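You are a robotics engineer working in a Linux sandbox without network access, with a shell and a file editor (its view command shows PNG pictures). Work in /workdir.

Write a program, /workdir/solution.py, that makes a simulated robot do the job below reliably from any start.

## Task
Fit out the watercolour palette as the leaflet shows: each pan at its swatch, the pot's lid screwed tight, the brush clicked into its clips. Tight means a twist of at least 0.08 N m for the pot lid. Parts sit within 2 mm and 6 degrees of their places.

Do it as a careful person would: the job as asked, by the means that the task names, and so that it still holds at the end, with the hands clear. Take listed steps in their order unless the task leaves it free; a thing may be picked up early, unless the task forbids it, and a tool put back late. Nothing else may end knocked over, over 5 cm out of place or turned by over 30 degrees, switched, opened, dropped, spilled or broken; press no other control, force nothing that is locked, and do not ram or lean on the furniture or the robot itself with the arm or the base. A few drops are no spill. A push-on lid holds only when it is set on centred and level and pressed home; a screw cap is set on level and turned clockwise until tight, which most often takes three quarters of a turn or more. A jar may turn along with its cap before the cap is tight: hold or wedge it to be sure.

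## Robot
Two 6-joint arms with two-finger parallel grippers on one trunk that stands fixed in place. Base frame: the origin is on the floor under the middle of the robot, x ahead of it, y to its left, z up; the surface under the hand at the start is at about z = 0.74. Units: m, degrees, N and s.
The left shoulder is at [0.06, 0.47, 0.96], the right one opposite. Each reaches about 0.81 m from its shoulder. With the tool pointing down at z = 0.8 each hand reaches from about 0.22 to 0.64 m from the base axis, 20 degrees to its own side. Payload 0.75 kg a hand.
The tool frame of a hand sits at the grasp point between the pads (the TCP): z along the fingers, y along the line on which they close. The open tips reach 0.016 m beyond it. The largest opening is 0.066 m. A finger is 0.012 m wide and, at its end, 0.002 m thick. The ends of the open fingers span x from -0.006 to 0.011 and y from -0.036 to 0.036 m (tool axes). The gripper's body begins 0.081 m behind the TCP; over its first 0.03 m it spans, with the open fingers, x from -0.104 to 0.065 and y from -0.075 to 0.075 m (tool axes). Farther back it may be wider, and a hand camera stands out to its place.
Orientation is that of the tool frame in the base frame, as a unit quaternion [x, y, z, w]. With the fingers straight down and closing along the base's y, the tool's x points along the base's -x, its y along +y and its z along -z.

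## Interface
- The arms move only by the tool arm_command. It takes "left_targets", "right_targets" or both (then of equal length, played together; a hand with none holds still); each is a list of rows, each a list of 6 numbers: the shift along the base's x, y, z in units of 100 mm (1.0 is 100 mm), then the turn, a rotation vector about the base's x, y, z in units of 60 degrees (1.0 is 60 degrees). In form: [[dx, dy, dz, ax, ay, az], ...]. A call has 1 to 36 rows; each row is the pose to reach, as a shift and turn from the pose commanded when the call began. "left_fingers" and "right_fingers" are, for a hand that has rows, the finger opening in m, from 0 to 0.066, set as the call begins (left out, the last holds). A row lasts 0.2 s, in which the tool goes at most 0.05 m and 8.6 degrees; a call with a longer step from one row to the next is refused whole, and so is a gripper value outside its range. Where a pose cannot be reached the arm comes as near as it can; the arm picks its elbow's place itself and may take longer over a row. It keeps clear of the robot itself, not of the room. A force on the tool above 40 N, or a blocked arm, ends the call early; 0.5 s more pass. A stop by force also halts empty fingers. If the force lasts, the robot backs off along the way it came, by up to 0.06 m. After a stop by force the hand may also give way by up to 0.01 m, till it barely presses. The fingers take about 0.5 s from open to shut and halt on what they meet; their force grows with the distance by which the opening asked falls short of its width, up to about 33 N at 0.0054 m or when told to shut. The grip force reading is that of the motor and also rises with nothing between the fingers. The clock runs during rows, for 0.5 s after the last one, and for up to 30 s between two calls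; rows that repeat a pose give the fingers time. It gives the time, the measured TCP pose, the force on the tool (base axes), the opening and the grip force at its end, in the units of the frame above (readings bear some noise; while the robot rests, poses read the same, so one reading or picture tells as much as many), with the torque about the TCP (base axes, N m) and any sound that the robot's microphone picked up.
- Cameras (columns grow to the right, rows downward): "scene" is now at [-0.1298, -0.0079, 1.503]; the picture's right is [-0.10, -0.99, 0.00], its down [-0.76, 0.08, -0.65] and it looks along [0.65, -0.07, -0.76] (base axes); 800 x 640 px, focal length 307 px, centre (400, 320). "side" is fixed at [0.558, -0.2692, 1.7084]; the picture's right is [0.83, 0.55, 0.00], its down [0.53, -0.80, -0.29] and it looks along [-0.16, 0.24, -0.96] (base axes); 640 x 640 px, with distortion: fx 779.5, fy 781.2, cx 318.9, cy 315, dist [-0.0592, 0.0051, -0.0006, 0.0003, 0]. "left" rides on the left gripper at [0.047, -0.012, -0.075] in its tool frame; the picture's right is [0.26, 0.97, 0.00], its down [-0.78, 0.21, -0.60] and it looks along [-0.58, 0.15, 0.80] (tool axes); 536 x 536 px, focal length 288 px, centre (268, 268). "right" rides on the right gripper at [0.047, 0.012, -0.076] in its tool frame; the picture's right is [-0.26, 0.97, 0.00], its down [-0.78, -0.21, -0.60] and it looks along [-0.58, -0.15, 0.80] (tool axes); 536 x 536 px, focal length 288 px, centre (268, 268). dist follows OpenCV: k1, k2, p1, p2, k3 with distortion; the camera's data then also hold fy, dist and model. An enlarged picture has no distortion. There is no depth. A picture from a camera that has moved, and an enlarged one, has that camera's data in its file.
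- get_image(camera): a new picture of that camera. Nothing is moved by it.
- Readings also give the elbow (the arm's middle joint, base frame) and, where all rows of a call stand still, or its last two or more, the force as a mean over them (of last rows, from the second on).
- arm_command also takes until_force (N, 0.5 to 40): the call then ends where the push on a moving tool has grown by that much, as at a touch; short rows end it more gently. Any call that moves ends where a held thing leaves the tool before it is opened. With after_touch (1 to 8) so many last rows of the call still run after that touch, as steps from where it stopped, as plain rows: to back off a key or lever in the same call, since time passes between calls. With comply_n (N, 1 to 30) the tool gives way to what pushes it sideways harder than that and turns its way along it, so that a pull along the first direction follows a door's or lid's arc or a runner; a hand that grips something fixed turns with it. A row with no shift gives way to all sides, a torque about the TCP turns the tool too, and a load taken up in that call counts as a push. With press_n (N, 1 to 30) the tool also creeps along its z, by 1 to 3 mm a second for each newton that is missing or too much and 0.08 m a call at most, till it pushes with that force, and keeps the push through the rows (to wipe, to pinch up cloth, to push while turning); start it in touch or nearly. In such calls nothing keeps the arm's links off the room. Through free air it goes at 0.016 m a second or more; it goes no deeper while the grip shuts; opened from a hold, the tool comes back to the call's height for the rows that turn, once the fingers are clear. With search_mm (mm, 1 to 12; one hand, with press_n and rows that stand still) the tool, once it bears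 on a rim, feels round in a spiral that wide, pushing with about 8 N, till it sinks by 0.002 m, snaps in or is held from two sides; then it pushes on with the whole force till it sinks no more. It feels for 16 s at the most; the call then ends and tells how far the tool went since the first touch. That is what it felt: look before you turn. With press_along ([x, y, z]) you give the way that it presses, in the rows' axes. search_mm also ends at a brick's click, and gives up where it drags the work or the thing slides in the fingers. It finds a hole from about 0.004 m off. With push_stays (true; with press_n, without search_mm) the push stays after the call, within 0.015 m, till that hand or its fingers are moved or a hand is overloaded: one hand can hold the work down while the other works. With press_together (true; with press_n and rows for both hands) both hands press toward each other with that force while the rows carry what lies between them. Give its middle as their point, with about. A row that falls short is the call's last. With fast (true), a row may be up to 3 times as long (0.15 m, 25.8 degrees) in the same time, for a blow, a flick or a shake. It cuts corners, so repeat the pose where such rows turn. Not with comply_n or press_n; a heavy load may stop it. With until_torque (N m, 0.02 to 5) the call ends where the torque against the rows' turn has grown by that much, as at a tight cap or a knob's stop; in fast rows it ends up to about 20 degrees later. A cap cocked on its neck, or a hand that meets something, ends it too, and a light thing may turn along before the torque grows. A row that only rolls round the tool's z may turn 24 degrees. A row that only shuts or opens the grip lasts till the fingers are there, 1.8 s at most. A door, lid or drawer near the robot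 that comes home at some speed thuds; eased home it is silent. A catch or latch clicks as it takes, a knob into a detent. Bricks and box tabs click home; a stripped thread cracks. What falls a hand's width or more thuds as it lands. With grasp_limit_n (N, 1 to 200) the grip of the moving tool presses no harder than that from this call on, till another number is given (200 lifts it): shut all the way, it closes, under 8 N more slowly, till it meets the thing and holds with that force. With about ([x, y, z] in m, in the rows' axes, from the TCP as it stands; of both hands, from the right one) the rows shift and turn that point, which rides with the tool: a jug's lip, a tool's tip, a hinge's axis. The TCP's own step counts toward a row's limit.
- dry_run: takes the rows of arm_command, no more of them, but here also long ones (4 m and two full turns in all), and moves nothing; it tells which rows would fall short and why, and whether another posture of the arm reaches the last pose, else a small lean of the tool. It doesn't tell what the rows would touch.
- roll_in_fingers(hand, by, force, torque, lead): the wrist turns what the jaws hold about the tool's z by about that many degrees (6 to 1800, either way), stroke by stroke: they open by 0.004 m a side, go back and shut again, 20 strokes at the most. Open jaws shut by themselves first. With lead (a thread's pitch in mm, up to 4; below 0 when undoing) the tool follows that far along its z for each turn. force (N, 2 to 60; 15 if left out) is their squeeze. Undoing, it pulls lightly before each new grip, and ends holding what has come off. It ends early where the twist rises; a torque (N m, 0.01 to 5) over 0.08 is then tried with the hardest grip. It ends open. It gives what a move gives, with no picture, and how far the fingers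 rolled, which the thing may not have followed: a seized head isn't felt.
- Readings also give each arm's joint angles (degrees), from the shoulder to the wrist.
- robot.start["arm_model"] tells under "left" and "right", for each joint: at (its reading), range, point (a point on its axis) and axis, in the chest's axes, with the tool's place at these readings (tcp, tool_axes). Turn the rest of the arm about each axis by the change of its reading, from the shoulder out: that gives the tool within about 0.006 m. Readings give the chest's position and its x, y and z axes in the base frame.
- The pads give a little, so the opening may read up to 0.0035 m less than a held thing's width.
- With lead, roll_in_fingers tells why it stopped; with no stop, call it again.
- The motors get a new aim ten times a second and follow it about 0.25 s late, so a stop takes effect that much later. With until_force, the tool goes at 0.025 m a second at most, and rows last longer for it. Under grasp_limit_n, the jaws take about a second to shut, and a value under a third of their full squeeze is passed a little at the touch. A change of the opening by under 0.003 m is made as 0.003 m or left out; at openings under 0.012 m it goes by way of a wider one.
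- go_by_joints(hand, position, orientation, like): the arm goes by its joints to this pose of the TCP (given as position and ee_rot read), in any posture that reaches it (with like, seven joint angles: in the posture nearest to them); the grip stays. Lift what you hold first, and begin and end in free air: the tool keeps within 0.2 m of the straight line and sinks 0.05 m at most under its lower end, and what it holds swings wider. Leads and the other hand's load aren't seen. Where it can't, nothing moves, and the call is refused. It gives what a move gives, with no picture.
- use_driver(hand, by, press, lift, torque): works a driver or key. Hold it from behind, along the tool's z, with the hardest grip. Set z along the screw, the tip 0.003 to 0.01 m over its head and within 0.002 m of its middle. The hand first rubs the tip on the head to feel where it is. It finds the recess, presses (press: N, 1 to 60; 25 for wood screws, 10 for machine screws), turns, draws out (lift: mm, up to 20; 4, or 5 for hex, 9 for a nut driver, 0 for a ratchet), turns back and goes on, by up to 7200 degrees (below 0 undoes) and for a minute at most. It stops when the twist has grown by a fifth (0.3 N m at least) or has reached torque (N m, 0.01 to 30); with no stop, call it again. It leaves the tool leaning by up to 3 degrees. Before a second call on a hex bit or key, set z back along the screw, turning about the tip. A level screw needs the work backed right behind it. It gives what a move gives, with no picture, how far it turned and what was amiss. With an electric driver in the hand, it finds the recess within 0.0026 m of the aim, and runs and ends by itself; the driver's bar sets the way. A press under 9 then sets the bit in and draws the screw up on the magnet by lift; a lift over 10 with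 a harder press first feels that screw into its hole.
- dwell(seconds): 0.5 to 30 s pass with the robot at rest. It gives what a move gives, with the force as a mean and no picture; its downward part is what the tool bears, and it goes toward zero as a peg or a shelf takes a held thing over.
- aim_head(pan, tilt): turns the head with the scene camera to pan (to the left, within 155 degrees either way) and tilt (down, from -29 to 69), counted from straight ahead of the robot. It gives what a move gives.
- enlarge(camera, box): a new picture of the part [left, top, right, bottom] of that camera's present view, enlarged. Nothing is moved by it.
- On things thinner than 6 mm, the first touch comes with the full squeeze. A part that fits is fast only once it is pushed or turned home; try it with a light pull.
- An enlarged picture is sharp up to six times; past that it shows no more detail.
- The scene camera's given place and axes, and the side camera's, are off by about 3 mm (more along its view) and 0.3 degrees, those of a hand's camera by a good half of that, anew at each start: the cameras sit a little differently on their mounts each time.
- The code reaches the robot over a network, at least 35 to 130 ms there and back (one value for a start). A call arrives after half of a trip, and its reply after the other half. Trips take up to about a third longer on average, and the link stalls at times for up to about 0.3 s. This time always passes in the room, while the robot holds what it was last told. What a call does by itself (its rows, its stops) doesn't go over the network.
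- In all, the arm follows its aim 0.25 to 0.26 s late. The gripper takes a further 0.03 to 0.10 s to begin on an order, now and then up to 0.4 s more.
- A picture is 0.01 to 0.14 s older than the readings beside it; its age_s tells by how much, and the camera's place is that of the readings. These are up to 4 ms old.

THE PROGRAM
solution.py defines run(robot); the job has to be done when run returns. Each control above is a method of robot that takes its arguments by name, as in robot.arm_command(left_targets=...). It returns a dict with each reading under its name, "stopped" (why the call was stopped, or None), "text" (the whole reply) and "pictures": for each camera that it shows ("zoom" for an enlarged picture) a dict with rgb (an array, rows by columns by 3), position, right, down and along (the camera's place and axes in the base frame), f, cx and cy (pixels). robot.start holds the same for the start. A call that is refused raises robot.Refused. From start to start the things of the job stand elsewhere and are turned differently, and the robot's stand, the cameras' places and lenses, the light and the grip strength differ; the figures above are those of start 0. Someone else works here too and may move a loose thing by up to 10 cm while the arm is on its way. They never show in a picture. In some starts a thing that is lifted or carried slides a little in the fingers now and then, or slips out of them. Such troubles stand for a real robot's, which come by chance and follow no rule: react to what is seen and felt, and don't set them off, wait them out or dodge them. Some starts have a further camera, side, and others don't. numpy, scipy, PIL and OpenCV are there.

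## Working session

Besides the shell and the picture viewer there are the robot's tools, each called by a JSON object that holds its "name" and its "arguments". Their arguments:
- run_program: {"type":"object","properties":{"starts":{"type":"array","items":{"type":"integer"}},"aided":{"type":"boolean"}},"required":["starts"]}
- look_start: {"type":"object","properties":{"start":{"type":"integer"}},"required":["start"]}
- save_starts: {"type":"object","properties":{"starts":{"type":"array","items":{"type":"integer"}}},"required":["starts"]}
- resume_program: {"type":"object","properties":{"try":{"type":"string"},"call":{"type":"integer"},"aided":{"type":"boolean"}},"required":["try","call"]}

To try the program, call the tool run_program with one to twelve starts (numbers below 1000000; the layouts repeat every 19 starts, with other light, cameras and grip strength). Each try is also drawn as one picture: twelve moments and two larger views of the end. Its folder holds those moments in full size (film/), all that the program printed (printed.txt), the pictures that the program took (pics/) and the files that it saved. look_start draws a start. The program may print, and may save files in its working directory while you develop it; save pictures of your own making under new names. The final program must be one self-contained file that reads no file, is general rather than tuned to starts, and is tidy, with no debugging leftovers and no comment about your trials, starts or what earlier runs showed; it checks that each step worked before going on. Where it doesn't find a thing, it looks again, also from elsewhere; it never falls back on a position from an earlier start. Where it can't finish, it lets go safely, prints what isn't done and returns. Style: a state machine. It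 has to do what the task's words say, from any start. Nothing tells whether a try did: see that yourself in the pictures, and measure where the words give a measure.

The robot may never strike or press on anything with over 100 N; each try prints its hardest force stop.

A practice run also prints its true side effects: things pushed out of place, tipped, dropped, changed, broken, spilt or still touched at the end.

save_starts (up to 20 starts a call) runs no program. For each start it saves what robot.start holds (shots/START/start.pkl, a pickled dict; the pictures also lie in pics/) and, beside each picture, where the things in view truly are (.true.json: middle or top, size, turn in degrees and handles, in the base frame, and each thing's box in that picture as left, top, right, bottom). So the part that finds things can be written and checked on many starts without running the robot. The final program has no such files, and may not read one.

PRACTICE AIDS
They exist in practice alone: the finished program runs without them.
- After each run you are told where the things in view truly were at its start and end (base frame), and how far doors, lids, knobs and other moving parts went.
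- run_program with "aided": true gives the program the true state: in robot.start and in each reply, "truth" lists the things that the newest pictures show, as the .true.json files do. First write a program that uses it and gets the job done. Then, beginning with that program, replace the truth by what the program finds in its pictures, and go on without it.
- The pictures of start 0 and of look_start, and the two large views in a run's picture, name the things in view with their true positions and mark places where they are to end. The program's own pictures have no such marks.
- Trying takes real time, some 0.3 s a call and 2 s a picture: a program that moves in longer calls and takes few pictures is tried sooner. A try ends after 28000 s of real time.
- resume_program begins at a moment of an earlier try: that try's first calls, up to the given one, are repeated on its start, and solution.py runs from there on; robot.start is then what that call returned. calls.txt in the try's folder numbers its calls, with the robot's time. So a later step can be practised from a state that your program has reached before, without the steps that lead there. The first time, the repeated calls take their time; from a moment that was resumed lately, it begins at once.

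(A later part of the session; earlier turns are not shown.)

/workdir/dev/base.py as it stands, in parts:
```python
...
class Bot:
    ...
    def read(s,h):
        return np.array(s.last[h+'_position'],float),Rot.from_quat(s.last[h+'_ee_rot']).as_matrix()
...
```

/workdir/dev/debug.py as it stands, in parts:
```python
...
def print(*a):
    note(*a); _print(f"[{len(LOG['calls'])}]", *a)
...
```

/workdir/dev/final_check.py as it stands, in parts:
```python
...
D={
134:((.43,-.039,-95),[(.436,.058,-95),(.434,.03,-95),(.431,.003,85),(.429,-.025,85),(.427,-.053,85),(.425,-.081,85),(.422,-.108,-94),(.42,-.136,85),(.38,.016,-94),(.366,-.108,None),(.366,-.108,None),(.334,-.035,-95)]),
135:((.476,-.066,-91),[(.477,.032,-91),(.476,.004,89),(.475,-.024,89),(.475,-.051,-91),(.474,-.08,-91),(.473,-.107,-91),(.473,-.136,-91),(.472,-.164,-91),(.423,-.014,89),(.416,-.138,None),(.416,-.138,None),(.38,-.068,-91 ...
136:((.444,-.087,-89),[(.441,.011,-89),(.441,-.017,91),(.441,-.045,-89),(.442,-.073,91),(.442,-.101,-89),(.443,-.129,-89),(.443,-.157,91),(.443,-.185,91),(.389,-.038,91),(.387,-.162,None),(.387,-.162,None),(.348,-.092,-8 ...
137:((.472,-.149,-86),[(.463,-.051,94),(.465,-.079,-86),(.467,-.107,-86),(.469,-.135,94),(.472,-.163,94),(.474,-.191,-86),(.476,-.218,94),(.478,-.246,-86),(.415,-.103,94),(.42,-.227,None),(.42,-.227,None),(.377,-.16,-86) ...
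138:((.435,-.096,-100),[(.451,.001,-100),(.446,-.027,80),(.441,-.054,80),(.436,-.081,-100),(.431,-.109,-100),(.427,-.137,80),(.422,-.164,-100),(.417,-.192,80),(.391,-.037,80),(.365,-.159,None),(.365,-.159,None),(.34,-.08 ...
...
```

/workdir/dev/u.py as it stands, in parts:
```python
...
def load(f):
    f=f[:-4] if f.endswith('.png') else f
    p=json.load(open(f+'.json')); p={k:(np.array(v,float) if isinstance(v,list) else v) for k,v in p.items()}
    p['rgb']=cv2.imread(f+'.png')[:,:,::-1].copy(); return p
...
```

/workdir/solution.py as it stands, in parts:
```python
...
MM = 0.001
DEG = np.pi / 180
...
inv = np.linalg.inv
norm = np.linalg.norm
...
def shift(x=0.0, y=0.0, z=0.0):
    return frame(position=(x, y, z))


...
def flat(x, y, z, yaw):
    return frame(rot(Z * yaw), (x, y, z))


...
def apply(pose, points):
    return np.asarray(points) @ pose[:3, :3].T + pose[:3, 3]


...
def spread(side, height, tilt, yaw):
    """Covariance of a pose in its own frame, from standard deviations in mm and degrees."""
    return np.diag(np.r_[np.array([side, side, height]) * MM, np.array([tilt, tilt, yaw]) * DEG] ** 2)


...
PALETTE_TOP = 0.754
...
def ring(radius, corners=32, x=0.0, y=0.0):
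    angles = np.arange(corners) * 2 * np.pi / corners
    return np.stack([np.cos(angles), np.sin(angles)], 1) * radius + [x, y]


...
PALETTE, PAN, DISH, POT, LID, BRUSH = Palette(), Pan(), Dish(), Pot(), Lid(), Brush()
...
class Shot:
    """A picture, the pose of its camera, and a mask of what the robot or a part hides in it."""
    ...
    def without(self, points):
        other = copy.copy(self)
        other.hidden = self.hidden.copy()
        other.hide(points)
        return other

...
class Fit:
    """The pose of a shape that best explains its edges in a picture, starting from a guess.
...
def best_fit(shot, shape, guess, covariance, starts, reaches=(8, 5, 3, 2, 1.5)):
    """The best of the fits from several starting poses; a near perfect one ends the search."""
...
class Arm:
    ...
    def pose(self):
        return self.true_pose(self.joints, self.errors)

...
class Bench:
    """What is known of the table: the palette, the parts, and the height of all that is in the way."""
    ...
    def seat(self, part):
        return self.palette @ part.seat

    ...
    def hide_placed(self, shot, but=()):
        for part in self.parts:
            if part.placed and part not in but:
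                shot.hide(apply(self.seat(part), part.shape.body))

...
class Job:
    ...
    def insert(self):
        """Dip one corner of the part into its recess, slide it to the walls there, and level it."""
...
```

```bash
cd /workdir && cat dev/n.sh; dev/n.sh 043 "lid" | grep -i -E "off|seat|check|confirm" | head -40; cat runs/044_start142/pics/371_right.json; echo; python3 - <<'E'
import json,glob
f=sorted(glob.glob('/workdir/shots/*/*.true.json')+glob.glob('/workdir/shots/*/pics/*.true.json'))[:1]
print(f)
if f:
    d=json.load(open(f[0])); print(json.dumps(d)[:1500])
E
```

```text
#!/bin/sh
# n.sh RUN pattern
for r in /workdir/runs/$1*; do echo "== $(basename $r)"; grep -E "$2" $r/notes.txt | sed 's/  */ /g' | cut -c1-${3:-130}; done
[350] check lid 0.87 [-1.13 -0.3 0.03] 0.4
[352] check lid 0.92 [-0.41 -0.84 -0.03] 0.6
[390] check lid 0.86 [-1.11 -0.34 0.63] 0.4
[363] check lid 0.85 [ 0.11 0.79 -0. ] 1.3
[333] check lid 0.89 [-1.09 -0.49 0.55] 0.9
[382] check lid 0.89 [-1.11 -0.79 0.36] 0.0
[306] check lid 0.92 [-0.48 0.54 0.32] 0.6
[318] check lid 0.89 [-0.98 -0.15 0.5 ] 0.1
[416] check lid 0.85 [ 0.14 -1.1 0.26] 0.2
[363] check lid 0.90 [-1.08 -0.37 -0.09] 0.7
[347] check lid 0.92 [-0.96 -0.55 0.54] 0.5
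[323] check lid 1.00 [ 0.44 -1.11 0.67] 0.2
{"position": [0.3162, -0.1467, 0.9092], "right": [-0.6433, 0.7653, -0.0244], "down": [0.5859, 0.5126, 0.6277], "along": [0.4928, 0.3894, -0.7781], "f": 287.7, "cx": 268.0, "cy": 268.0, "age_s": 0.028}
['/workdir/shots/0/pics/000_left.true.json']
{"time_s": 0.0, "things": [{"name": "watercolour palette", "centre": [0.425, -0.052, 0.748], "size": [0.24, 0.22, 0.017], "yaw": -90.0, "tilt": 0, "foot_top_z": [0.74, 0.757], "box": [0, 39, 206, 258]}, {"name": "paint pan", "centre": [0.427, 0.194, 0.747], "size": [0.024, 0.036, 0.014], "yaw": -132.0, "tilt": 0, "foot_top_z": [0.74, 0.754], "box": [291, 174, 327, 210]}, {"name": "paint pan", "centre": [0.382, 0.134, 0.747], "size": [0.024, 0.036, 0.014], "yaw": -66.0, "tilt": 0, "foot_top_z": [0.74, 0.754], "box": [248, 128, 279, 170]}, {"name": "paint pan", "centre": [0.515, 0.13, 0.747], "size": [0.024, 0.036, 0.014], "yaw": 42.0, "tilt": 0, "foot_top_z": [0.74, 0.754], "box": [235, 233, 266, 261]}, {"name": "paint pan", "centre": [0.24, 0.167, 0.747], "size": [0.024, 0.036, 0.014], "yaw": -173.0, "tilt": 0, "foot_top_z": [0.74, 0.754]}, {"name": "paint pan", "centre": [0.324, 0.186, 0.747], "size": [0.024, 0.036, 0.014], "yaw": 129.0, "tilt": 0, "foot_top_z": [0.74, 0.754], "box": [302, 69, 342, 120]}, {"name": "paint pan", "centre": [0.503, 0.217, 0.747], "size": [0.024, 0.036, 0.014], "yaw": -152.0, "tilt": 0, "foot_top_z": [0.74, 0.754], "box": [299, 232, 329, 257]}, {"name": "paint pan", "centre": [0.281, 0.253, 0.747], "size": [0.024, 0.036, 0.014], "yaw": -100.0, "tilt": 0, "foot_top_z": [0.74, 0.754], "box": [381, 22, 430, 79]}, {"name": "paint pan", "centre": [0.452, 0.117, 0.747], "size": [0.024, 0.036, 0.014], "yaw": 52.0, "tilt": 0, "foot_top_z": [0.74, 0.754],
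```

View /workdir/runs/044_start142/pics/371_right.png

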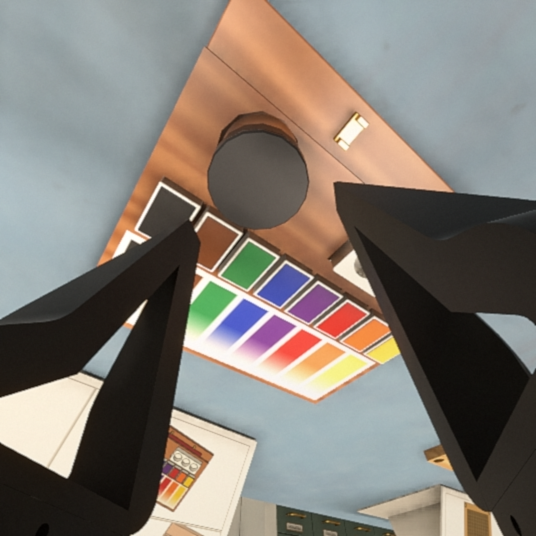

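```bash
cd /workdir && cat > dev/final_lid.py <<'E'
import sys,glob,json,re,numpy as np,cv2
sys.path.insert(0,'/workdir')
from solution import *
src=open('/workdir/dev/final_check.py').read().split('seats=')[0]; exec(src)
for s,((x,y,a),ps) in D.items():
    fs=sorted(glob.glob(f'/workdir/runs/044_start{s}/pics/*_right.png')+glob.glob(f'/workdir/runs/044_start{s}/pics/*_left.png'))
    b=Bench(); pal=flat(x,y,PALETTE_TOP,a*DEG); b.palette=pal
    for p in b.parts[:-2]: p.placed=True
    out=[]
    for f in fs[-14:]:
        d=json.load(open(f[:-3]+'json')); d['rgb']=cv2.imread(f)[...,::-1]
        shot=Shot(d,'right')
        # pose of the palette in this picture, with the camera's place in doubt
        best=None
        for dx,dy in [(0,0),*ring(10,6),*ring(20,10)]:
            r=Fit(shot,PALETTE,pal,spread(30,20,6,6),(12,9,6,4),pal@shift(dx*MM,dy*MM))
            ft=Fit(shot,PALETTE,r.pose,spread(10,10,3,3),(8,5,3,2,1.5))
            if best is None or ft.score>best.score: best=ft
        if best.support<0.45: continue
        b.palette=best.pose
        lid=best_fit(shot,LID,b.seat(b.lid),spread(3,.3,.3,.1),[b.seat(b.lid)@shift(u*MM,v*MM) for u,v in [(0,0),*ring(3,6)]])
        if lid.support<0.8 or lid.seen<0.7: continue
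        sh=shot.without(apply(lid.pose,LID.body)); b.hide_placed(sh)
        pf=Fit(sh,PALETTE,best.pose,spread(5,3,1.5,2),(5,3,2,1.5,1.5))
        b.palette=pf.pose
        lid=Fit(shot,LID,b.seat(b.lid),spread(3,.3,.3,.1),(5,3,2,1.5,1.5),lid.pose)
        off=apply(inv(b.seat(b.lid)),lid.pose[:3,3])/MM
        out.append(f"{f.split('/')[-1]} sup {pf.support:.2f}/{lid.support:.2f} off {off.round(2)} |{norm(off[:2]):.2f}|")
    print(s,*out,sep='\n   ',flush=True)
E
timeout 560 python3 dev/final_lid.py
```

```text
134
   368_right.png sup 0.96/0.92 off [0.62 1.07 0.33] |1.24|
   370_right.png sup 0.85/0.95 off [-0.36  0.09  0.63] |0.37|
   387_right.png sup 0.69/0.89 off [-1.13 -0.76  0.08] |1.36|
135
   430_right.png sup 0.70/0.95 off [-1.05 -0.56  0.13] |1.19|
136
   395_right.png sup 0.69/0.92 off [-1.03 -0.52  0.11] |1.16|
137
   378_right.png sup 0.71/0.89 off [-1.06 -0.16  0.13] |1.07|
138
   539_right.png sup 0.70/0.97 off [-1.12 -0.92  0.14] |1.45|
139
   383_right.png sup 0.73/0.89 off [-0.94 -0.69  0.21] |1.16|
140
   338_right.png sup 0.91/0.97 off [-0.02 -1.74 -0.76] |1.74|
   372_right.png sup 0.91/0.65 off [ 0.32 -2.33 -0.91] |2.35|
   385_right.png sup 0.71/0.94 off [-1.03 -0.85  0.1 ] |1.34|
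141
   480_right.png sup 0.73/0.86 off [ 0.92 -0.61  0.41] |1.11|
   482_right.png sup 0.68/0.82 off [ 0.93 -0.2   0.12] |0.95|
   496_right.png sup 0.69/0.77 off [ 0.8 -0.   0. ] |0.80|
   505_right.png sup 0.70/0.86 off [ 1.16 -0.58  0.07] |1.30|
   507_right.png sup 0.69/0.79 off [ 0.95 -0.46 -0.04] |1.05|
   519_right.png sup 0.69/0.82 off [0.5  0.1  0.14] |0.51|
   523_right.png sup 0.69/0.84 off [ 0.6   0.69 -0.2 ] |0.92|
   535_right.png sup 0.68/0.97 off [ 0.84 -0.19  0.24] |0.86|
142
   371_right.png sup 0.70/0.89 off [-1.1  -0.74  0.19] |1.32|
143
   428_right.png sup 0.70/0.89 off [-1.08 -0.48  0.14] |1.18|
144
   432_right.png sup 0.65/0.89 off [0.5  0.41 0.57] |0.65|
   453_right.png sup 0.63/0.86 off [ 1.   -0.04  0.1 ] |1.00|
   456_right.png sup 0.60/0.79 off [ 0.9  -0.06 -0.11] |0.90|
   466_right.png sup 0.73/0.82 off [0.36 0.9  0.19] |0.97|
145
   401_right.png sup 0.85/0.76 off [-0.87 -0.1   0.28] |0.88|
   418_right.png sup 0.70/0.89 off [-1.14 -0.74  0.05] |1.36|
```

```bash
cd /workdir && awk '$4=="aim_head"{printf "%s@%ss ", $1,$2}' runs/044_start138/calls.txt; echo; ls runs/044_start138/pics | grep -E "scene.png|zoom.png" | tr '\n' ' '; python3 - <<'E'
import glob,cv2,numpy as np
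z=sorted(glob.glob('/workdir/runs/044_start138/pics/*_zoom.png'))
rows=[]
for a,b in zip(z[::2],z[1::2]):
    im=np.hstack([cv2.imread(a),cv2.imread(b)])
    im=cv2.resize(im,(760,int(760*im.shape[0]/im.shape[1])),interpolation=cv2.INTER_AREA)
    cv2.putText(im,a.split('/')[-1][:3],(5,22),0,0.7,(0,255,255),2)
    rows.append(im)
h=min(r.shape[0] for r in rows); rows=[r[:h] for r in rows]
if len(rows)%2: rows.append(rows[0]*0)
cv2.imwrite('/workdir/dev/v138.png',np.vstack([np.hstack(rows[i:i+2]) for i in range(0,len(rows),2)]))
E
```

```text
3@8.6s 91@162.6s 114@208.2s 158@337.9s 321@636.3s 387@731.6s 444@816.0s 536@949.3s 
000_scene.png 005_scene.png 006_zoom.png 007_zoom.png 111_scene.png 112_zoom.png 113_zoom.png 137_scene.png 138_zoom.png 139_zoom.png 189_scene.png 190_zoom.png 191_zoom.png 363_scene.png 364_zoom.png 365_zoom.png 431_scene.png 432_zoom.png 433_zoom.png 490_scene.png 491_zoom.png 492_zoom.png 584_scene.png 585_zoom.png 586_zoom.png 
```

View /workdir/dev/v138.png

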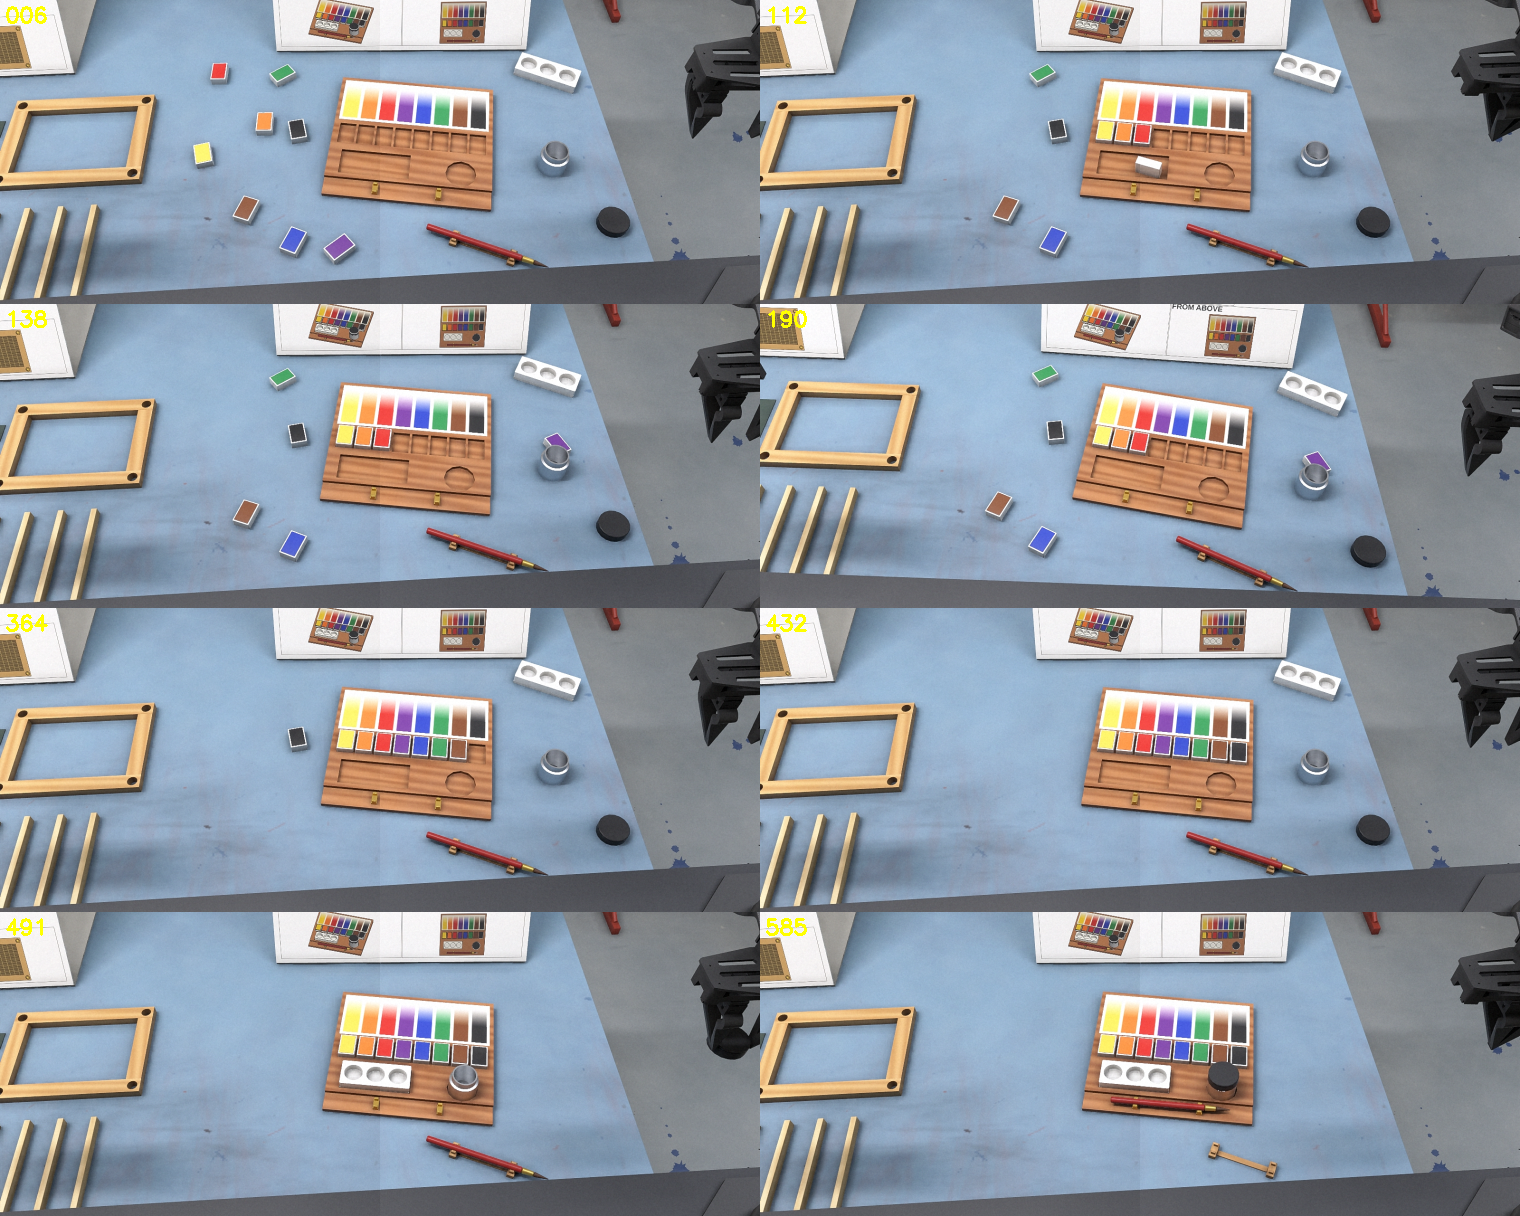

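{"name": "run_program", "arguments": {"starts": [146,147,148,149,150,151,152,153,154,155,156,157], "aided": false}}

```text
start 146: the program ran to its end; ended at 670 s after 441 calls; force stops 0; side effects: none; picture: runs/045_start146/film.png
truly, at the start (base frame, m): watercolour palette middle [0.473, -0.082, 0.748], turned -87.0 degrees; paint pan middle [0.555, 0.09, 0.747], turned 66.0 degrees; paint pan middle [0.351, 0.151, 0.747], turned -151.0 degrees; paint pan middle [0.559, 0.244, 0.747], turned -96.0 degrees; paint pan middle [0.215, 0.028, 0.747], turned 31.0 degrees; paint pan middle [0.303, 0.277, 0.747], turned -173.0 degrees; paint pan middle [0.467, 0.211, 0.747], turned 24.0 degrees; paint pan middle [0.246, 0.156, 0.747], turned -39.0 degrees; paint pan middle [0.287, 0.087, 0.747], turned -25.0 degrees; mixing dish middle [0.501, -0.324, 0.748], turned -6.0 degrees; water pot middle [0.412, -0.253, 0.759], turned 12.0 degrees; pot lid middle [0.302, -0.327, 0.746], turned 42.0 degrees; travel brush middle [0.26, -0.192, 0.752], turned -55.0 degrees; brush rest middle [0.258, -0.188, 0.746], turned -55.0 degrees; mould rib middle [0.282, 0.355, 0.747], turned -90.0 degrees; mould rib middle [0.282, 0.4, 0.747], turned -90.0 degrees
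truly, at the end (base frame, m): watercolour palette middle [0.469, -0.082, 0.748], turned -86.0 degrees; paint pan middle [0.461, 0.016, 0.755], turned -87.0 degrees; paint pan middle [0.463, -0.012, 0.755], turned -87.0 degrees; paint pan middle [0.464, -0.04, 0.755], turned -87.0 degrees; paint pan middle [0.466, -0.068, 0.755], turned 93.0 degrees; paint pan middle [0.468, -0.096, 0.755], turned 93.0 degrees; paint pan middle [0.469, -0.123, 0.755], turned -86.0 degrees; paint pan middle [0.471, -0.151, 0.755], turned -87.0 degrees; paint pan middle [0.473, -0.18, 0.755], turned -86.0 degrees; mixing dish middle [0.412, -0.035, 0.756], turned 94.0 degrees; water pot middle [0.415, -0.159, 0.767], turned -174.0 degrees; pot lid middle [0.415, -0.159, 0.784], turned -39.0 degrees; travel brush middle [0.373, -0.092, 0.757], turned -87.0 degrees; mould rib middle [0.282, 0.4, 0.747], turned -90.0 degrees; mould rib middle [0.282, 0.445, 0.747], turned -90.0 degrees; mould rib middle [0.282, 0.355, 0.747], turned -90.0 degrees
pick: the pan 4 is not where it was
The palette is fitted out.

start 147: the program ran to its end; ended at 525 s after 364 calls; force stops 0; side effects: none; picture: runs/045_start147/film.png
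truly, at the start (base frame, m): watercolour palette middle [0.426, -0.06, 0.748], turned -95.0 degrees; paint pan middle [0.427, 0.185, 0.747], turned 51.0 degrees; paint pan middle [0.265, 0.062, 0.747], turned 63.0 degrees; paint pan middle [0.557, 0.198, 0.747], turned 134.0 degrees; paint pan middle [0.361, 0.134, 0.747], turned -16.0 degrees; paint pan middle [0.28, 0.121, 0.747], turned -167.0 degrees; paint pan middle [0.566, 0.139, 0.747], turned -55.0 degrees; paint pan middle [0.219, 0.171, 0.747], turned -114.0 degrees; paint pan middle [0.484, 0.16, 0.747], turned -98.0 degrees; mixing dish middle [0.521, -0.299, 0.748], turned -55.0 degrees; water pot middle [0.402, -0.253, 0.759], turned -107.0 degrees; pot lid middle [0.332, -0.242, 0.746], turned 103.0 degrees; travel brush middle [0.256, -0.281, 0.752], turned -108.0 degrees; brush rest middle [0.258, -0.277, 0.746], turned -108.0 degrees; mould rib middle [0.282, 0.355, 0.747], turned -90.0 degrees; mould rib middle [0.282, 0.4, 0.747], turned -90.0 degrees
truly, at the end (base frame, m): watercolour palette middle [0.422, -0.058, 0.748], turned -95.0 degrees; paint pan middle [0.429, 0.039, 0.755], turned 85.0 degrees; paint pan middle [0.426, 0.011, 0.755], turned 85.0 degrees; paint pan middle [0.424, -0.017, 0.755], turned 85.0 degrees; paint pan middle [0.421, -0.045, 0.755], turned 85.0 degrees; paint pan middle [0.419, -0.073, 0.755], turned -95.0 degrees; paint pan middle [0.416, -0.1, 0.755], turned -95.0 degrees; paint pan middle [0.414, -0.128, 0.755], turned -95.0 degrees; paint pan middle [0.411, -0.156, 0.755], turned 85.0 degrees; mixing dish middle [0.372, -0.003, 0.756], turned 85.0 degrees; water pot middle [0.357, -0.127, 0.767], turned 60.0 degrees; pot lid middle [0.357, -0.127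, 0.784], turned 30.0 degrees; travel brush middle [0.326, -0.054, 0.757], turned -95.0 degrees; mould rib middle [0.282, 0.445, 0.747], turned -90.0 degrees; mould rib middle [0.282, 0.4, 0.747], turned -90.0 degrees; mould rib middle [0.282, 0.49, 0.747], turned -90.0 degrees
The palette is fitted out.

start 148: the program ran to its end; ended at 617 s after 406 calls; force stops 0; side effects: none; picture: runs/045_start148/film.png
truly, at the start (base frame, m): watercolour palette middle [0.439, -0.094, 0.748], turned -87.0 degrees; paint pan middle [0.412, 0.197, 0.747], turned 138.0 degrees; paint pan middle [0.254, -0.03, 0.747], turned -47.0 degrees; paint pan middle [0.493, 0.192, 0.747], turned -120.0 degrees; paint pan middle [0.41, 0.101, 0.747], turned 101.0 degrees; paint pan middle [0.249, 0.136, 0.747], turned 163.0 degrees; paint pan middle [0.573, 0.137, 0.747], turned 1.0 degrees; paint pan middle [0.318, 0.078, 0.747], turned 21.0 degrees; paint pan middle [0.494, 0.066, 0.747], turned 88.0 degrees; mixing dish middle [0.459, -0.382, 0.748], turned -24.0 degrees; water pot middle [0.387, -0.287, 0.759], turned -91.0 degrees; pot lid middle [0.33, -0.375, 0.746], turned 83.0 degrees; travel brush middle [0.246, -0.269, 0.752], turned -116.0 degrees; brush rest middle [0.249, -0.266, 0.746], turned -116.0 degrees; mould rib middle [0.282, 0.305, 0.747], turned -90.0 degrees; mould rib middle [0.282, 0.35, 0.747], turned -90.0 degrees
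truly, at the end (base frame, m): watercolour palette middle [0.434, -0.094, 0.748], turned -88.0 degrees; paint pan middle [0.429, 0.004, 0.755], turned -88.0 degrees; paint pan middle [0.43, -0.024, 0.755], turned -88.0 degrees; paint pan middle [0.431, -0.052, 0.755], turned -88.0 degrees; paint pan middle [0.432, -0.08, 0.755], turned 91.0 degrees; paint pan middle [0.433, -0.108, 0.755], turned -88.0 degrees; paint pan middle [0.434, -0.136, 0.755], turned 92.0 degrees; paint pan middle [0.434, -0.164, 0.755], turned -88.0 degrees; paint pan middle [0.435, -0.192, 0.755], turned -88.0 degrees; mixing dish middle [0.378, -0.046, 0.756], turned 92.0 degrees; water pot middle [0.378, -0.17, 0.767], turned 78.0 degrees; pot lid middle [0.378, -0.17, 0.784], turned 8.0 degrees; travel brush middle [0.338, -0.101, 0.757], turned -88.0 degrees; mould rib middle [0.282, 0.44, 0.747], turned -90.0 degrees; mould rib middle [0.282, 0.395, 0.747], turned -90.0 degrees; mould rib middle [0.282, 0.35, 0.747], turned -90.0 degrees
check: the pan 8 does not sit in its place
The palette is fitted out.

start 149: the program ran to its end; ended at 850 s after 551 calls; force stops 0; side effects: none; picture: runs/045_start149/film.png
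truly, at the start (base frame, m): watercolour palette middle [0.46, -0.062, 0.748], turned -179.0 degrees; paint pan middle [0.422, 0.125, 0.747], turned -113.0 degrees; paint pan middle [0.337, 0.122, 0.747], turned -2.0 degrees; paint pan middle [0.592, 0.207, 0.747], turned 65.0 degrees; paint pan middle [0.258, -0.01, 0.747], turned -135.0 degrees; paint pan middle [0.34, 0.229, 0.747], turned -132.0 degrees; paint pan middle [0.579, 0.094, 0.747], turned -55.0 degrees; paint pan middle [0.284, 0.237, 0.747], turned -95.0 degrees; paint pan middle [0.486, 0.111, 0.747], turned 175.0 degrees; mixing dish middle [0.508, -0.3, 0.748], turned 117.0 degrees; water pot middle [0.355, -0.213, 0.759], turned -4.0 degrees; pot lid middle [0.419, -0.273, 0.746], turned -62.0 degrees; travel brush middle [0.236, -0.287, 0.752], turned -112.0 degrees; brush rest middle [0.238, -0.284, 0.746], turned -112.0 degrees; mould rib middle [0.282, 0.355, 0.747], turned -90.0 degrees; mould rib middle [0.282, 0.4, 0.747], turned -90.0 degrees
truly, at the end (base frame, m): watercolour palette middle [0.449, -0.067, 0.748], turned 179.0 degrees; paint pan middle [0.547, -0.066, 0.755], turned 179.0 degrees; paint pan middle [0.519, -0.066, 0.755], turned -1.0 degrees; paint pan middle [0.491, -0.065, 0.755], turned 180.0 degrees; paint pan middle [0.463, -0.065, 0.755], turned -1.0 degrees; paint pan middle [0.435, -0.065, 0.755], turned 0.0 degrees; paint pan middle [0.407, -0.065, 0.755], turned 0.0 degrees; paint pan middle [0.379, -0.065, 0.755], turned 179.0 degrees; paint pan middle [0.351, -0.064, 0.755], turned 180.0 degrees; mixing dish middle [0.5, -0.013, 0.756], turned 179.0 degrees; water pot middle [0.375, -0.009, 0.767], turned 75.0 degrees; pot lid middle [0.375, -0.009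, 0.784], turned -120.0 degrees; travel brush middle [0.446, 0.029, 0.757], turned 179.0 degrees; mould rib middle [0.282, 0.4, 0.747], turned -90.0 degrees; mould rib middle [0.282, 0.445, 0.747], turned -90.0 degrees; mould rib middle [0.282, 0.355, 0.747], turned -90.0 degrees
pick: the pan 4 is not where it was
insert: the left hand was stopped: out of reach
insert: the left hand was stopped: out of reach
pick: the pot is not where it was
The palette is fitted out.

start 150: the program ran to its end; ended at 548 s after 364 calls; force stops 0; side effects: none; picture: runs/045_start150/film.png
truly, at the start (base frame, m): watercolour palette middle [0.419, -0.047, 0.748], turned -91.0 degrees; paint pan middle [0.447, 0.266, 0.747], turned 13.0 degrees; paint pan middle [0.233, 0.019, 0.747], turned 99.0 degrees; paint pan middle [0.556, 0.246, 0.747], turned 138.0 degrees; paint pan middle [0.229, -0.033, 0.747], turned -8.0 degrees; paint pan middle [0.233, 0.139, 0.747], turned -126.0 degrees; paint pan middle [0.492, 0.139, 0.747], turned 46.0 degrees; paint pan middle [0.327, 0.235, 0.747], turned -46.0 degrees; paint pan middle [0.306, 0.128, 0.747], turned 38.0 degrees; mixing dish middle [0.532, -0.313, 0.748], turned -90.0 degrees; water pot middle [0.326, -0.251, 0.759], turned 40.0 degrees; pot lid middle [0.408, -0.298, 0.746], turned 14.0 degrees; travel brush middle [0.229, -0.237, 0.752], turned -78.0 degrees; brush rest middle [0.228, -0.233, 0.746], turned -78.0 degrees; mould rib middle [0.282, 0.355, 0.747], turned -90.0 degrees; mould rib middle [0.282, 0.4, 0.747], turned -90.0 degrees
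truly, at the end (base frame, m): watercolour palette middle [0.415, -0.047, 0.748], turned -91.0 degrees; paint pan middle [0.415, 0.051, 0.755], turned 89.0 degrees; paint pan middle [0.414, 0.023, 0.755], turned -91.0 degrees; paint pan middle [0.414, -0.005, 0.755], turned 89.0 degrees; paint pan middle [0.413, -0.033, 0.755], turned -91.0 degrees; paint pan middle [0.413, -0.061, 0.755], turned -91.0 degrees; paint pan middle [0.412, -0.089, 0.755], turned -91.0 degrees; paint pan middle [0.411, -0.117, 0.755], turned 89.0 degrees; paint pan middle [0.411, -0.145, 0.755], turned 89.0 degrees; mixing dish middle [0.361, 0.004, 0.756], turned 89.0 degrees; water pot middle [0.355, -0.12, 0.767], turned 139.0 degrees; pot lid middle [0.355, -0.12, 0.784], turned -131.0 degrees; travel brush middle [0.319, -0.049, 0.757], turned -92.0 degrees; mould rib middle [0.282, 0.4, 0.747], turned -90.0 degrees; mould rib middle [0.282, 0.445, 0.747], turned -90.0 degrees; mould rib middle [0.282, 0.355, 0.747], turned -90.0 degrees
The palette is fitted out.

start 151: the program ran to its end; ended at 660 s after 434 calls; force stops 0; side effects: none; picture: runs/045_start151/film.png
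truly, at the start (base frame, m): watercolour palette middle [0.469, -0.124, 0.748], turned -90.0 degrees; paint pan middle [0.452, 0.123, 0.747], turned -92.0 degrees; paint pan middle [0.233, -0.058, 0.747], turned 42.0 degrees; paint pan middle [0.565, 0.138, 0.747], turned 157.0 degrees; paint pan middle [0.324, 0.068, 0.747], turned -2.0 degrees; paint pan middle [0.376, 0.116, 0.747], turned -109.0 degrees; paint pan middle [0.544, 0.033, 0.747], turned 116.0 degrees; paint pan middle [0.297, 0.155, 0.747], turned -126.0 degrees; paint pan middle [0.451, 0.063, 0.747], turned -39.0 degrees; mixing dish middle [0.528, -0.37, 0.748], turned -88.0 degrees; water pot middle [0.457, -0.299, 0.759], turned -81.0 degrees; pot lid middle [0.448, -0.438, 0.746], turned -149.0 degrees; travel brush middle [0.315, -0.353, 0.752], turned -69.0 degrees; brush rest middle [0.314, -0.349, 0.746], turned -69.0 degrees; mould rib middle [0.282, 0.255, 0.747], turned -90.0 degrees; mould rib middle [0.282, 0.3, 0.747], turned -90.0 degrees
truly, at the end (base frame, m): watercolour palette middle [0.466, -0.128, 0.748], turned -90.0 degrees; paint pan middle [0.463, -0.03, 0.755], turned -90.0 degrees; paint pan middle [0.463, -0.058, 0.755], turned -90.0 degrees; paint pan middle [0.464, -0.086, 0.755], turned -90.0 degrees; paint pan middle [0.464, -0.114, 0.755], turned 90.0 degrees; paint pan middle [0.464, -0.142, 0.755], turned -90.0 degrees; paint pan middle [0.464, -0.17, 0.755], turned -90.0 degrees; paint pan middle [0.464, -0.198, 0.755], turned 90.0 degrees; paint pan middle [0.464, -0.226, 0.755], turned -90.0 degrees; mixing dish middle [0.411, -0.079, 0.756], turned 90.0 degrees; water pot middle [0.407, -0.203, 0.767], turned 50.0 degrees; pot lid middle [0.407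, -0.203, 0.784], turned 141.0 degrees; travel brush middle [0.37, -0.133, 0.757], turned -90.0 degrees; mould rib middle [0.282, 0.39, 0.747], turned -90.0 degrees; brush rest middle [0.314, -0.349, 0.746], turned -69.0 degrees; mould rib middle [0.282, 0.345, 0.747], turned -90.0 degrees
The palette is fitted out.

start 152: the program ran to its end; ended at 572 s after 375 calls; force stops 0; side effects: none; picture: runs/045_start152/film.png
truly, at the start (base frame, m): watercolour palette middle [0.425, -0.052, 0.748], turned -90.0 degrees; paint pan middle [0.427, 0.194, 0.747], turned -132.0 degrees; paint pan middle [0.382, 0.134, 0.747], turned -66.0 degrees; paint pan middle [0.515, 0.13, 0.747], turned 42.0 degrees; paint pan middle [0.24, 0.167, 0.747], turned -173.0 degrees; paint pan middle [0.324, 0.186, 0.747], turned 129.0 degrees; paint pan middle [0.503, 0.217, 0.747], turned -152.0 degrees; paint pan middle [0.281, 0.253, 0.747], turned -100.0 degrees; paint pan middle [0.452, 0.117, 0.747], turned 52.0 degrees; mixing dish middle [0.52, -0.226, 0.748], turned 1.0 degrees; water pot middle [0.397, -0.234, 0.759], turned -22.0 degrees; pot lid middle [0.31, -0.332, 0.746], turned 164.0 degrees; travel brush middle [0.239, -0.191, 0.752], turned -101.0 degrees; brush rest middle [0.24, -0.187, 0.746], turned -101.0 degrees; mould rib middle [0.282, 0.355, 0.747], turned -90.0 degrees; mould rib middle [0.282, 0.4, 0.747], turned -90.0 degrees
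truly, at the end (base frame, m): watercolour palette middle [0.424, -0.051, 0.748], turned -90.0 degrees; paint pan middle [0.423, 0.046, 0.755], turned -90.0 degrees; paint pan middle [0.423, 0.018, 0.755], turned 90.0 degrees; paint pan middle [0.423, -0.01, 0.755], turned -90.0 degrees; paint pan middle [0.422, -0.037, 0.755], turned -90.0 degrees; paint pan middle [0.422, -0.065, 0.755], turned -90.0 degrees; paint pan middle [0.423, -0.094, 0.755], turned 90.0 degrees; paint pan middle [0.422, -0.122, 0.755], turned 90.0 degrees; paint pan middle [0.423, -0.149, 0.755], turned -90.0 degrees; mixing dish middle [0.37, -0.001, 0.756], turned -90.0 degrees; water pot middle [0.367, -0.126, 0.767], turned 154.0 degrees; pot lid middle [0.367, -0.126, 0.784], turned 101.0 degrees; travel brush middle [0.328, -0.056, 0.757], turned -90.0 degrees; mould rib middle [0.282, 0.445, 0.747], turned -90.0 degrees; mould rib middle [0.282, 0.4, 0.747], turned -90.0 degrees; mould rib middle [0.282, 0.49, 0.747], turned -90.0 degrees
The palette is fitted out.

start 153: the program ran to its end; ended at 612 s after 386 calls; force stops 0; side effects: none; picture: runs/045_start153/film.png
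truly, at the start (base frame, m): watercolour palette middle [0.433, -0.042, 0.748], turned -95.0 degrees; paint pan middle [0.412, 0.193, 0.747], turned -73.0 degrees; paint pan middle [0.218, 0.003, 0.747], turned -108.0 degrees; paint pan middle [0.563, 0.162, 0.747], turned -163.0 degrees; paint pan middle [0.32, 0.21, 0.747], turned -88.0 degrees; paint pan middle [0.484, 0.201, 0.747], turned -176.0 degrees; paint pan middle [0.502, 0.138, 0.747], turned 81.0 degrees; paint pan middle [0.222, 0.286, 0.747], turned -81.0 degrees; paint pan middle [0.414, 0.126, 0.747], turned 151.0 degrees; mixing dish middle [0.521, -0.304, 0.748], turned 51.0 degrees; water pot middle [0.375, -0.219, 0.759], turned -59.0 degrees; pot lid middle [0.405, -0.308, 0.746], turned 126.0 degrees; travel brush middle [0.299, -0.293, 0.752], turned -80.0 degrees; brush rest middle [0.298, -0.289, 0.746], turned -80.0 degrees; mould rib middle [0.282, 0.355, 0.747], turned -90.0 degrees; palette leaflet middle [0.732, -0.068, 0.873], turned -86.0 degrees
truly, at the end (base frame, m): watercolour palette middle [0.431, -0.04, 0.748], turned -95.0 degrees; paint pan middle [0.437, 0.058, 0.755], turned -95.0 degrees; paint pan middle [0.435, 0.03, 0.755], turned -95.0 degrees; paint pan middle [0.433, 0.002, 0.755], turned 85.0 degrees; paint pan middle [0.43, -0.026, 0.755], turned 85.0 degrees; paint pan middle [0.428, -0.054, 0.755], turned 85.0 degrees; paint pan middle [0.426, -0.082, 0.755], turned 85.0 degrees; paint pan middle [0.423, -0.109, 0.755], turned -95.0 degrees; paint pan middle [0.421, -0.137, 0.755], turned 86.0 degrees; mixing dish middle [0.381, 0.016, 0.756], turned -95.0 degrees; water pot middle [0.367, -0.109, 0.767], turned 113.0 degrees; pot lid middle [0.367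, -0.109, 0.784], turned 60.0 degrees; travel brush middle [0.335, -0.036, 0.757], turned -95.0 degrees; mould rib middle [0.282, 0.445, 0.747], turned -90.0 degrees; mould rib middle [0.282, 0.4, 0.747], turned -90.0 degrees; mould rib middle [0.282, 0.49, 0.747], turned -90.0 degrees
The palette is fitted out.

start 154: the program ran to its end; ended at 673 s after 437 calls; force stops 0; side effects: none; picture: runs/045_start154/film.png
truly, at the start (base frame, m): watercolour palette middle [0.481, -0.067, 0.748], turned -91.0 degrees; paint pan middle [0.415, 0.199, 0.747], turned 132.0 degrees; paint pan middle [0.241, 0.087, 0.747], turned 2.0 degrees; paint pan middle [0.578, 0.167, 0.747], turned -164.0 degrees; paint pan middle [0.296, 0.136, 0.747], turned -78.0 degrees; paint pan middle [0.35, 0.28, 0.747], turned 170.0 degrees; paint pan middle [0.482, 0.237, 0.747], turned -26.0 degrees; paint pan middle [0.301, 0.23, 0.747], turned 86.0 degrees; paint pan middle [0.473, 0.144, 0.747], turned 116.0 degrees; mixing dish middle [0.549, -0.346, 0.748], turned 15.0 degrees; water pot middle [0.437, -0.245, 0.759], turned -172.0 degrees; pot lid middle [0.343, -0.316, 0.746], turned 96.0 degrees; travel brush middle [0.268, -0.143, 0.752], turned -77.0 degrees; brush rest middle [0.268, -0.139, 0.746], turned -77.0 degrees; mould rib middle [0.282, 0.355, 0.747], turned -90.0 degrees; mould rib middle [0.282, 0.4, 0.747], turned -90.0 degrees
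truly, at the end (base frame, m): watercolour palette middle [0.476, -0.067, 0.748], turned -92.0 degrees; paint pan middle [0.477, 0.03, 0.755], turned -92.0 degrees; paint pan middle [0.476, 0.002, 0.755], turned 88.0 degrees; paint pan middle [0.476, -0.026, 0.755], turned 88.0 degrees; paint pan middle [0.474, -0.053, 0.755], turned -92.0 degrees; paint pan middle [0.474, -0.081, 0.755], turned -92.0 degrees; paint pan middle [0.473, -0.109, 0.755], turned -92.0 degrees; paint pan middle [0.472, -0.138, 0.755], turned -92.0 degrees; paint pan middle [0.472, -0.165, 0.755], turned -92.0 degrees; mixing dish middle [0.424, -0.016, 0.756], turned 88.0 degrees; water pot middle [0.417, -0.14, 0.767], turned 1.0 degrees; pot lid middle [0.417, -0.14, 0.784], turned 24.0 degrees; travel brush middle [0.38, -0.069, 0.757], turned -92.0 degrees; mould rib middle [0.282, 0.4, 0.747], turned -90.0 degrees; mould rib middle [0.282, 0.445, 0.747], turned -90.0 degrees; mould rib middle [0.282, 0.355, 0.747], turned -90.0 degrees
survey: the palette is not in sight
survey: the palette is not in sight
The palette is fitted out.

start 155: the program ran to its end; ended at 592 s after 388 calls; force stops 0; side effects: none; picture: runs/045_start155/film.png
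truly, at the start (base frame, m): watercolour palette middle [0.447, -0.09, 0.748], turned -90.0 degrees; paint pan middle [0.456, 0.126, 0.747], turned 3.0 degrees; paint pan middle [0.384, 0.109, 0.747], turned 33.0 degrees; paint pan middle [0.539, 0.137, 0.747], turned -89.0 degrees; paint pan middle [0.259, 0.038, 0.747], turned 96.0 degrees; paint pan middle [0.301, 0.199, 0.747], turned 98.0 degrees; paint pan middle [0.531, 0.063, 0.747], turned 93.0 degrees; paint pan middle [0.233, 0.148, 0.747], turned -156.0 degrees; paint pan middle [0.469, 0.069, 0.747], turned -13.0 degrees; mixing dish middle [0.51, -0.376, 0.748], turned -36.0 degrees; water pot middle [0.413, -0.305, 0.759], turned -158.0 degrees; pot lid middle [0.331, -0.279, 0.746], turned -45.0 degrees; travel brush middle [0.244, -0.284, 0.752], turned -92.0 degrees; brush rest middle [0.245, -0.28, 0.746], turned -92.0 degrees; mould rib middle [0.282, 0.305, 0.747], turned -90.0 degrees; mould rib middle [0.282, 0.35, 0.747], turned -90.0 degrees
truly, at the end (base frame, m): watercolour palette middle [0.447, -0.088, 0.748], turned -90.0 degrees; paint pan middle [0.444, 0.01, 0.755], turned -89.0 degrees; paint pan middle [0.444, -0.018, 0.755], turned 91.0 degrees; paint pan middle [0.445, -0.046, 0.755], turned -90.0 degrees; paint pan middle [0.445, -0.074, 0.755], turned 90.0 degrees; paint pan middle [0.445, -0.102, 0.755], turned -90.0 degrees; paint pan middle [0.446, -0.13, 0.755], turned -90.0 degrees; paint pan middle [0.446, -0.158, 0.755], turned 90.0 degrees; paint pan middle [0.446, -0.186, 0.755], turned 90.0 degrees; mixing dish middle [0.393, -0.038, 0.756], turned 91.0 degrees; water pot middle [0.389, -0.162, 0.767], turned 27.0 degrees; pot lid middle [0.389, -0.162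, 0.784], turned -100.0 degrees; travel brush middle [0.351, -0.093, 0.757], turned -90.0 degrees; mould rib middle [0.282, 0.44, 0.747], turned -90.0 degrees; mould rib middle [0.282, 0.395, 0.747], turned -90.0 degrees; mould rib middle [0.282, 0.35, 0.747], turned -90.0 degrees
The palette is fitted out.

start 156: the program ran to its end; ended at 593 s after 385 calls; force stops 0; side effects: none; picture: runs/045_start156/film.png
truly, at the start (base frame, m): watercolour palette middle [0.477, -0.146, 0.748], turned -86.0 degrees; paint pan middle [0.433, 0.087, 0.747], turned -175.0 degrees; paint pan middle [0.347, 0.056, 0.747], turned -45.0 degrees; paint pan middle [0.493, 0.089, 0.747], turned 85.0 degrees; paint pan middle [0.282, -0.027, 0.747], turned -176.0 degrees; paint pan middle [0.306, 0.129, 0.747], turned 126.0 degrees; paint pan middle [0.561, 0.037, 0.747], turned 25.0 degrees; paint pan middle [0.224, 0.128, 0.747], turned -3.0 degrees; paint pan middle [0.418, 0.016, 0.747], turned -85.0 degrees; mixing dish middle [0.485, -0.342, 0.748], turned -134.0 degrees; water pot middle [0.357, -0.329, 0.759], turned -43.0 degrees; pot lid middle [0.285, -0.304, 0.746], turned 100.0 degrees; travel brush middle [0.223, -0.364, 0.752], turned -101.0 degrees; brush rest middle [0.224, -0.36, 0.746], turned -101.0 degrees; mould rib middle [0.282, 0.255, 0.747], turned -90.0 degrees; mould rib middle [0.282, 0.3, 0.747], turned -90.0 degrees
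truly, at the end (base frame, m): watercolour palette middle [0.473, -0.147, 0.748], turned -86.0 degrees; paint pan middle [0.465, -0.049, 0.755], turned 94.0 degrees; paint pan middle [0.466, -0.077, 0.755], turned -86.0 degrees; paint pan middle [0.469, -0.105, 0.755], turned -86.0 degrees; paint pan middle [0.47, -0.133, 0.755], turned 94.0 degrees; paint pan middle [0.473, -0.161, 0.755], turned 94.0 degrees; paint pan middle [0.475, -0.189, 0.755], turned -86.0 degrees; paint pan middle [0.477, -0.217, 0.755], turned 94.0 degrees; paint pan middle [0.478, -0.245, 0.755], turned -86.0 degrees; mixing dish middle [0.416, -0.101, 0.756], turned 95.0 degrees; water pot middle [0.421, -0.225, 0.767], turned 135.0 degrees; pot lid middle [0.421, -0.225, 0.784], turned 20.0 degrees; travel brush middle [0.378, -0.158, 0.757], turned -86.0 degrees; mould rib middle [0.282, 0.39, 0.747], turned -90.0 degrees; brush rest middle [0.225, -0.36, 0.746], turned -101.0 degrees; mould rib middle [0.282, 0.345, 0.747], turned -90.0 degrees
The palette is fitted out.

start 157: the program ran to its end; ended at 557 s after 368 calls; force stops 0; side effects: none; picture: runs/045_start157/film.png
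truly, at the start (base frame, m): watercolour palette middle [0.44, -0.095, 0.748], turned -100.0 degrees; paint pan middle [0.431, 0.214, 0.747], turned -78.0 degrees; paint pan middle [0.485, 0.126, 0.747], turned 88.0 degrees; paint pan middle [0.595, 0.203, 0.747], turned 88.0 degrees; paint pan middle [0.264, 0.019, 0.747], turned -144.0 degrees; paint pan middle [0.278, 0.08, 0.747], turned -116.0 degrees; paint pan middle [0.585, 0.101, 0.747], turned -146.0 degrees; paint pan middle [0.332, 0.146, 0.747], turned -113.0 degrees; paint pan middle [0.468, 0.076, 0.747], turned -81.0 degrees; mixing dish middle [0.563, -0.328, 0.748], turned -119.0 degrees; water pot middle [0.384, -0.296, 0.759], turned -77.0 degrees; pot lid middle [0.281, -0.359, 0.746], turned 13.0 degrees; travel brush middle [0.252, -0.177, 0.752], turned -115.0 degrees; brush rest middle [0.254, -0.174, 0.746], turned -115.0 degrees; mould rib middle [0.282, 0.355, 0.747], turned -90.0 degrees; mould rib middle [0.282, 0.4, 0.747], turned -90.0 degrees
truly, at the end (base frame, m): watercolour palette middle [0.434, -0.095, 0.748], turned -100.0 degrees; paint pan middle [0.449, 0.001, 0.755], turned -100.0 degrees; paint pan middle [0.445, -0.026, 0.755], turned 80.0 degrees; paint pan middle [0.44, -0.054, 0.755], turned 80.0 degrees; paint pan middle [0.435, -0.081, 0.755], turned 80.0 degrees; paint pan middle [0.43, -0.108, 0.755], turned -100.0 degrees; paint pan middle [0.425, -0.136, 0.755], turned 80.0 degrees; paint pan middle [0.42, -0.164, 0.755], turned -100.0 degrees; paint pan middle [0.415, -0.191, 0.755], turned 80.0 degrees; mixing dish middle [0.39, -0.036, 0.756], turned 80.0 degrees; water pot middle [0.364, -0.158, 0.767], turned 90.0 degrees; pot lid middle [0.364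, -0.158, 0.784], turned -59.0 degrees; travel brush middle [0.339, -0.083, 0.757], turned -100.0 degrees; mould rib middle [0.282, 0.4, 0.747], turned -90.0 degrees; mould rib middle [0.282, 0.445, 0.747], turned -90.0 degrees; mould rib middle [0.282, 0.355, 0.747], turned -90.0 degrees
check: the pan 7 does not sit in its place
The palette is fitted out.
```

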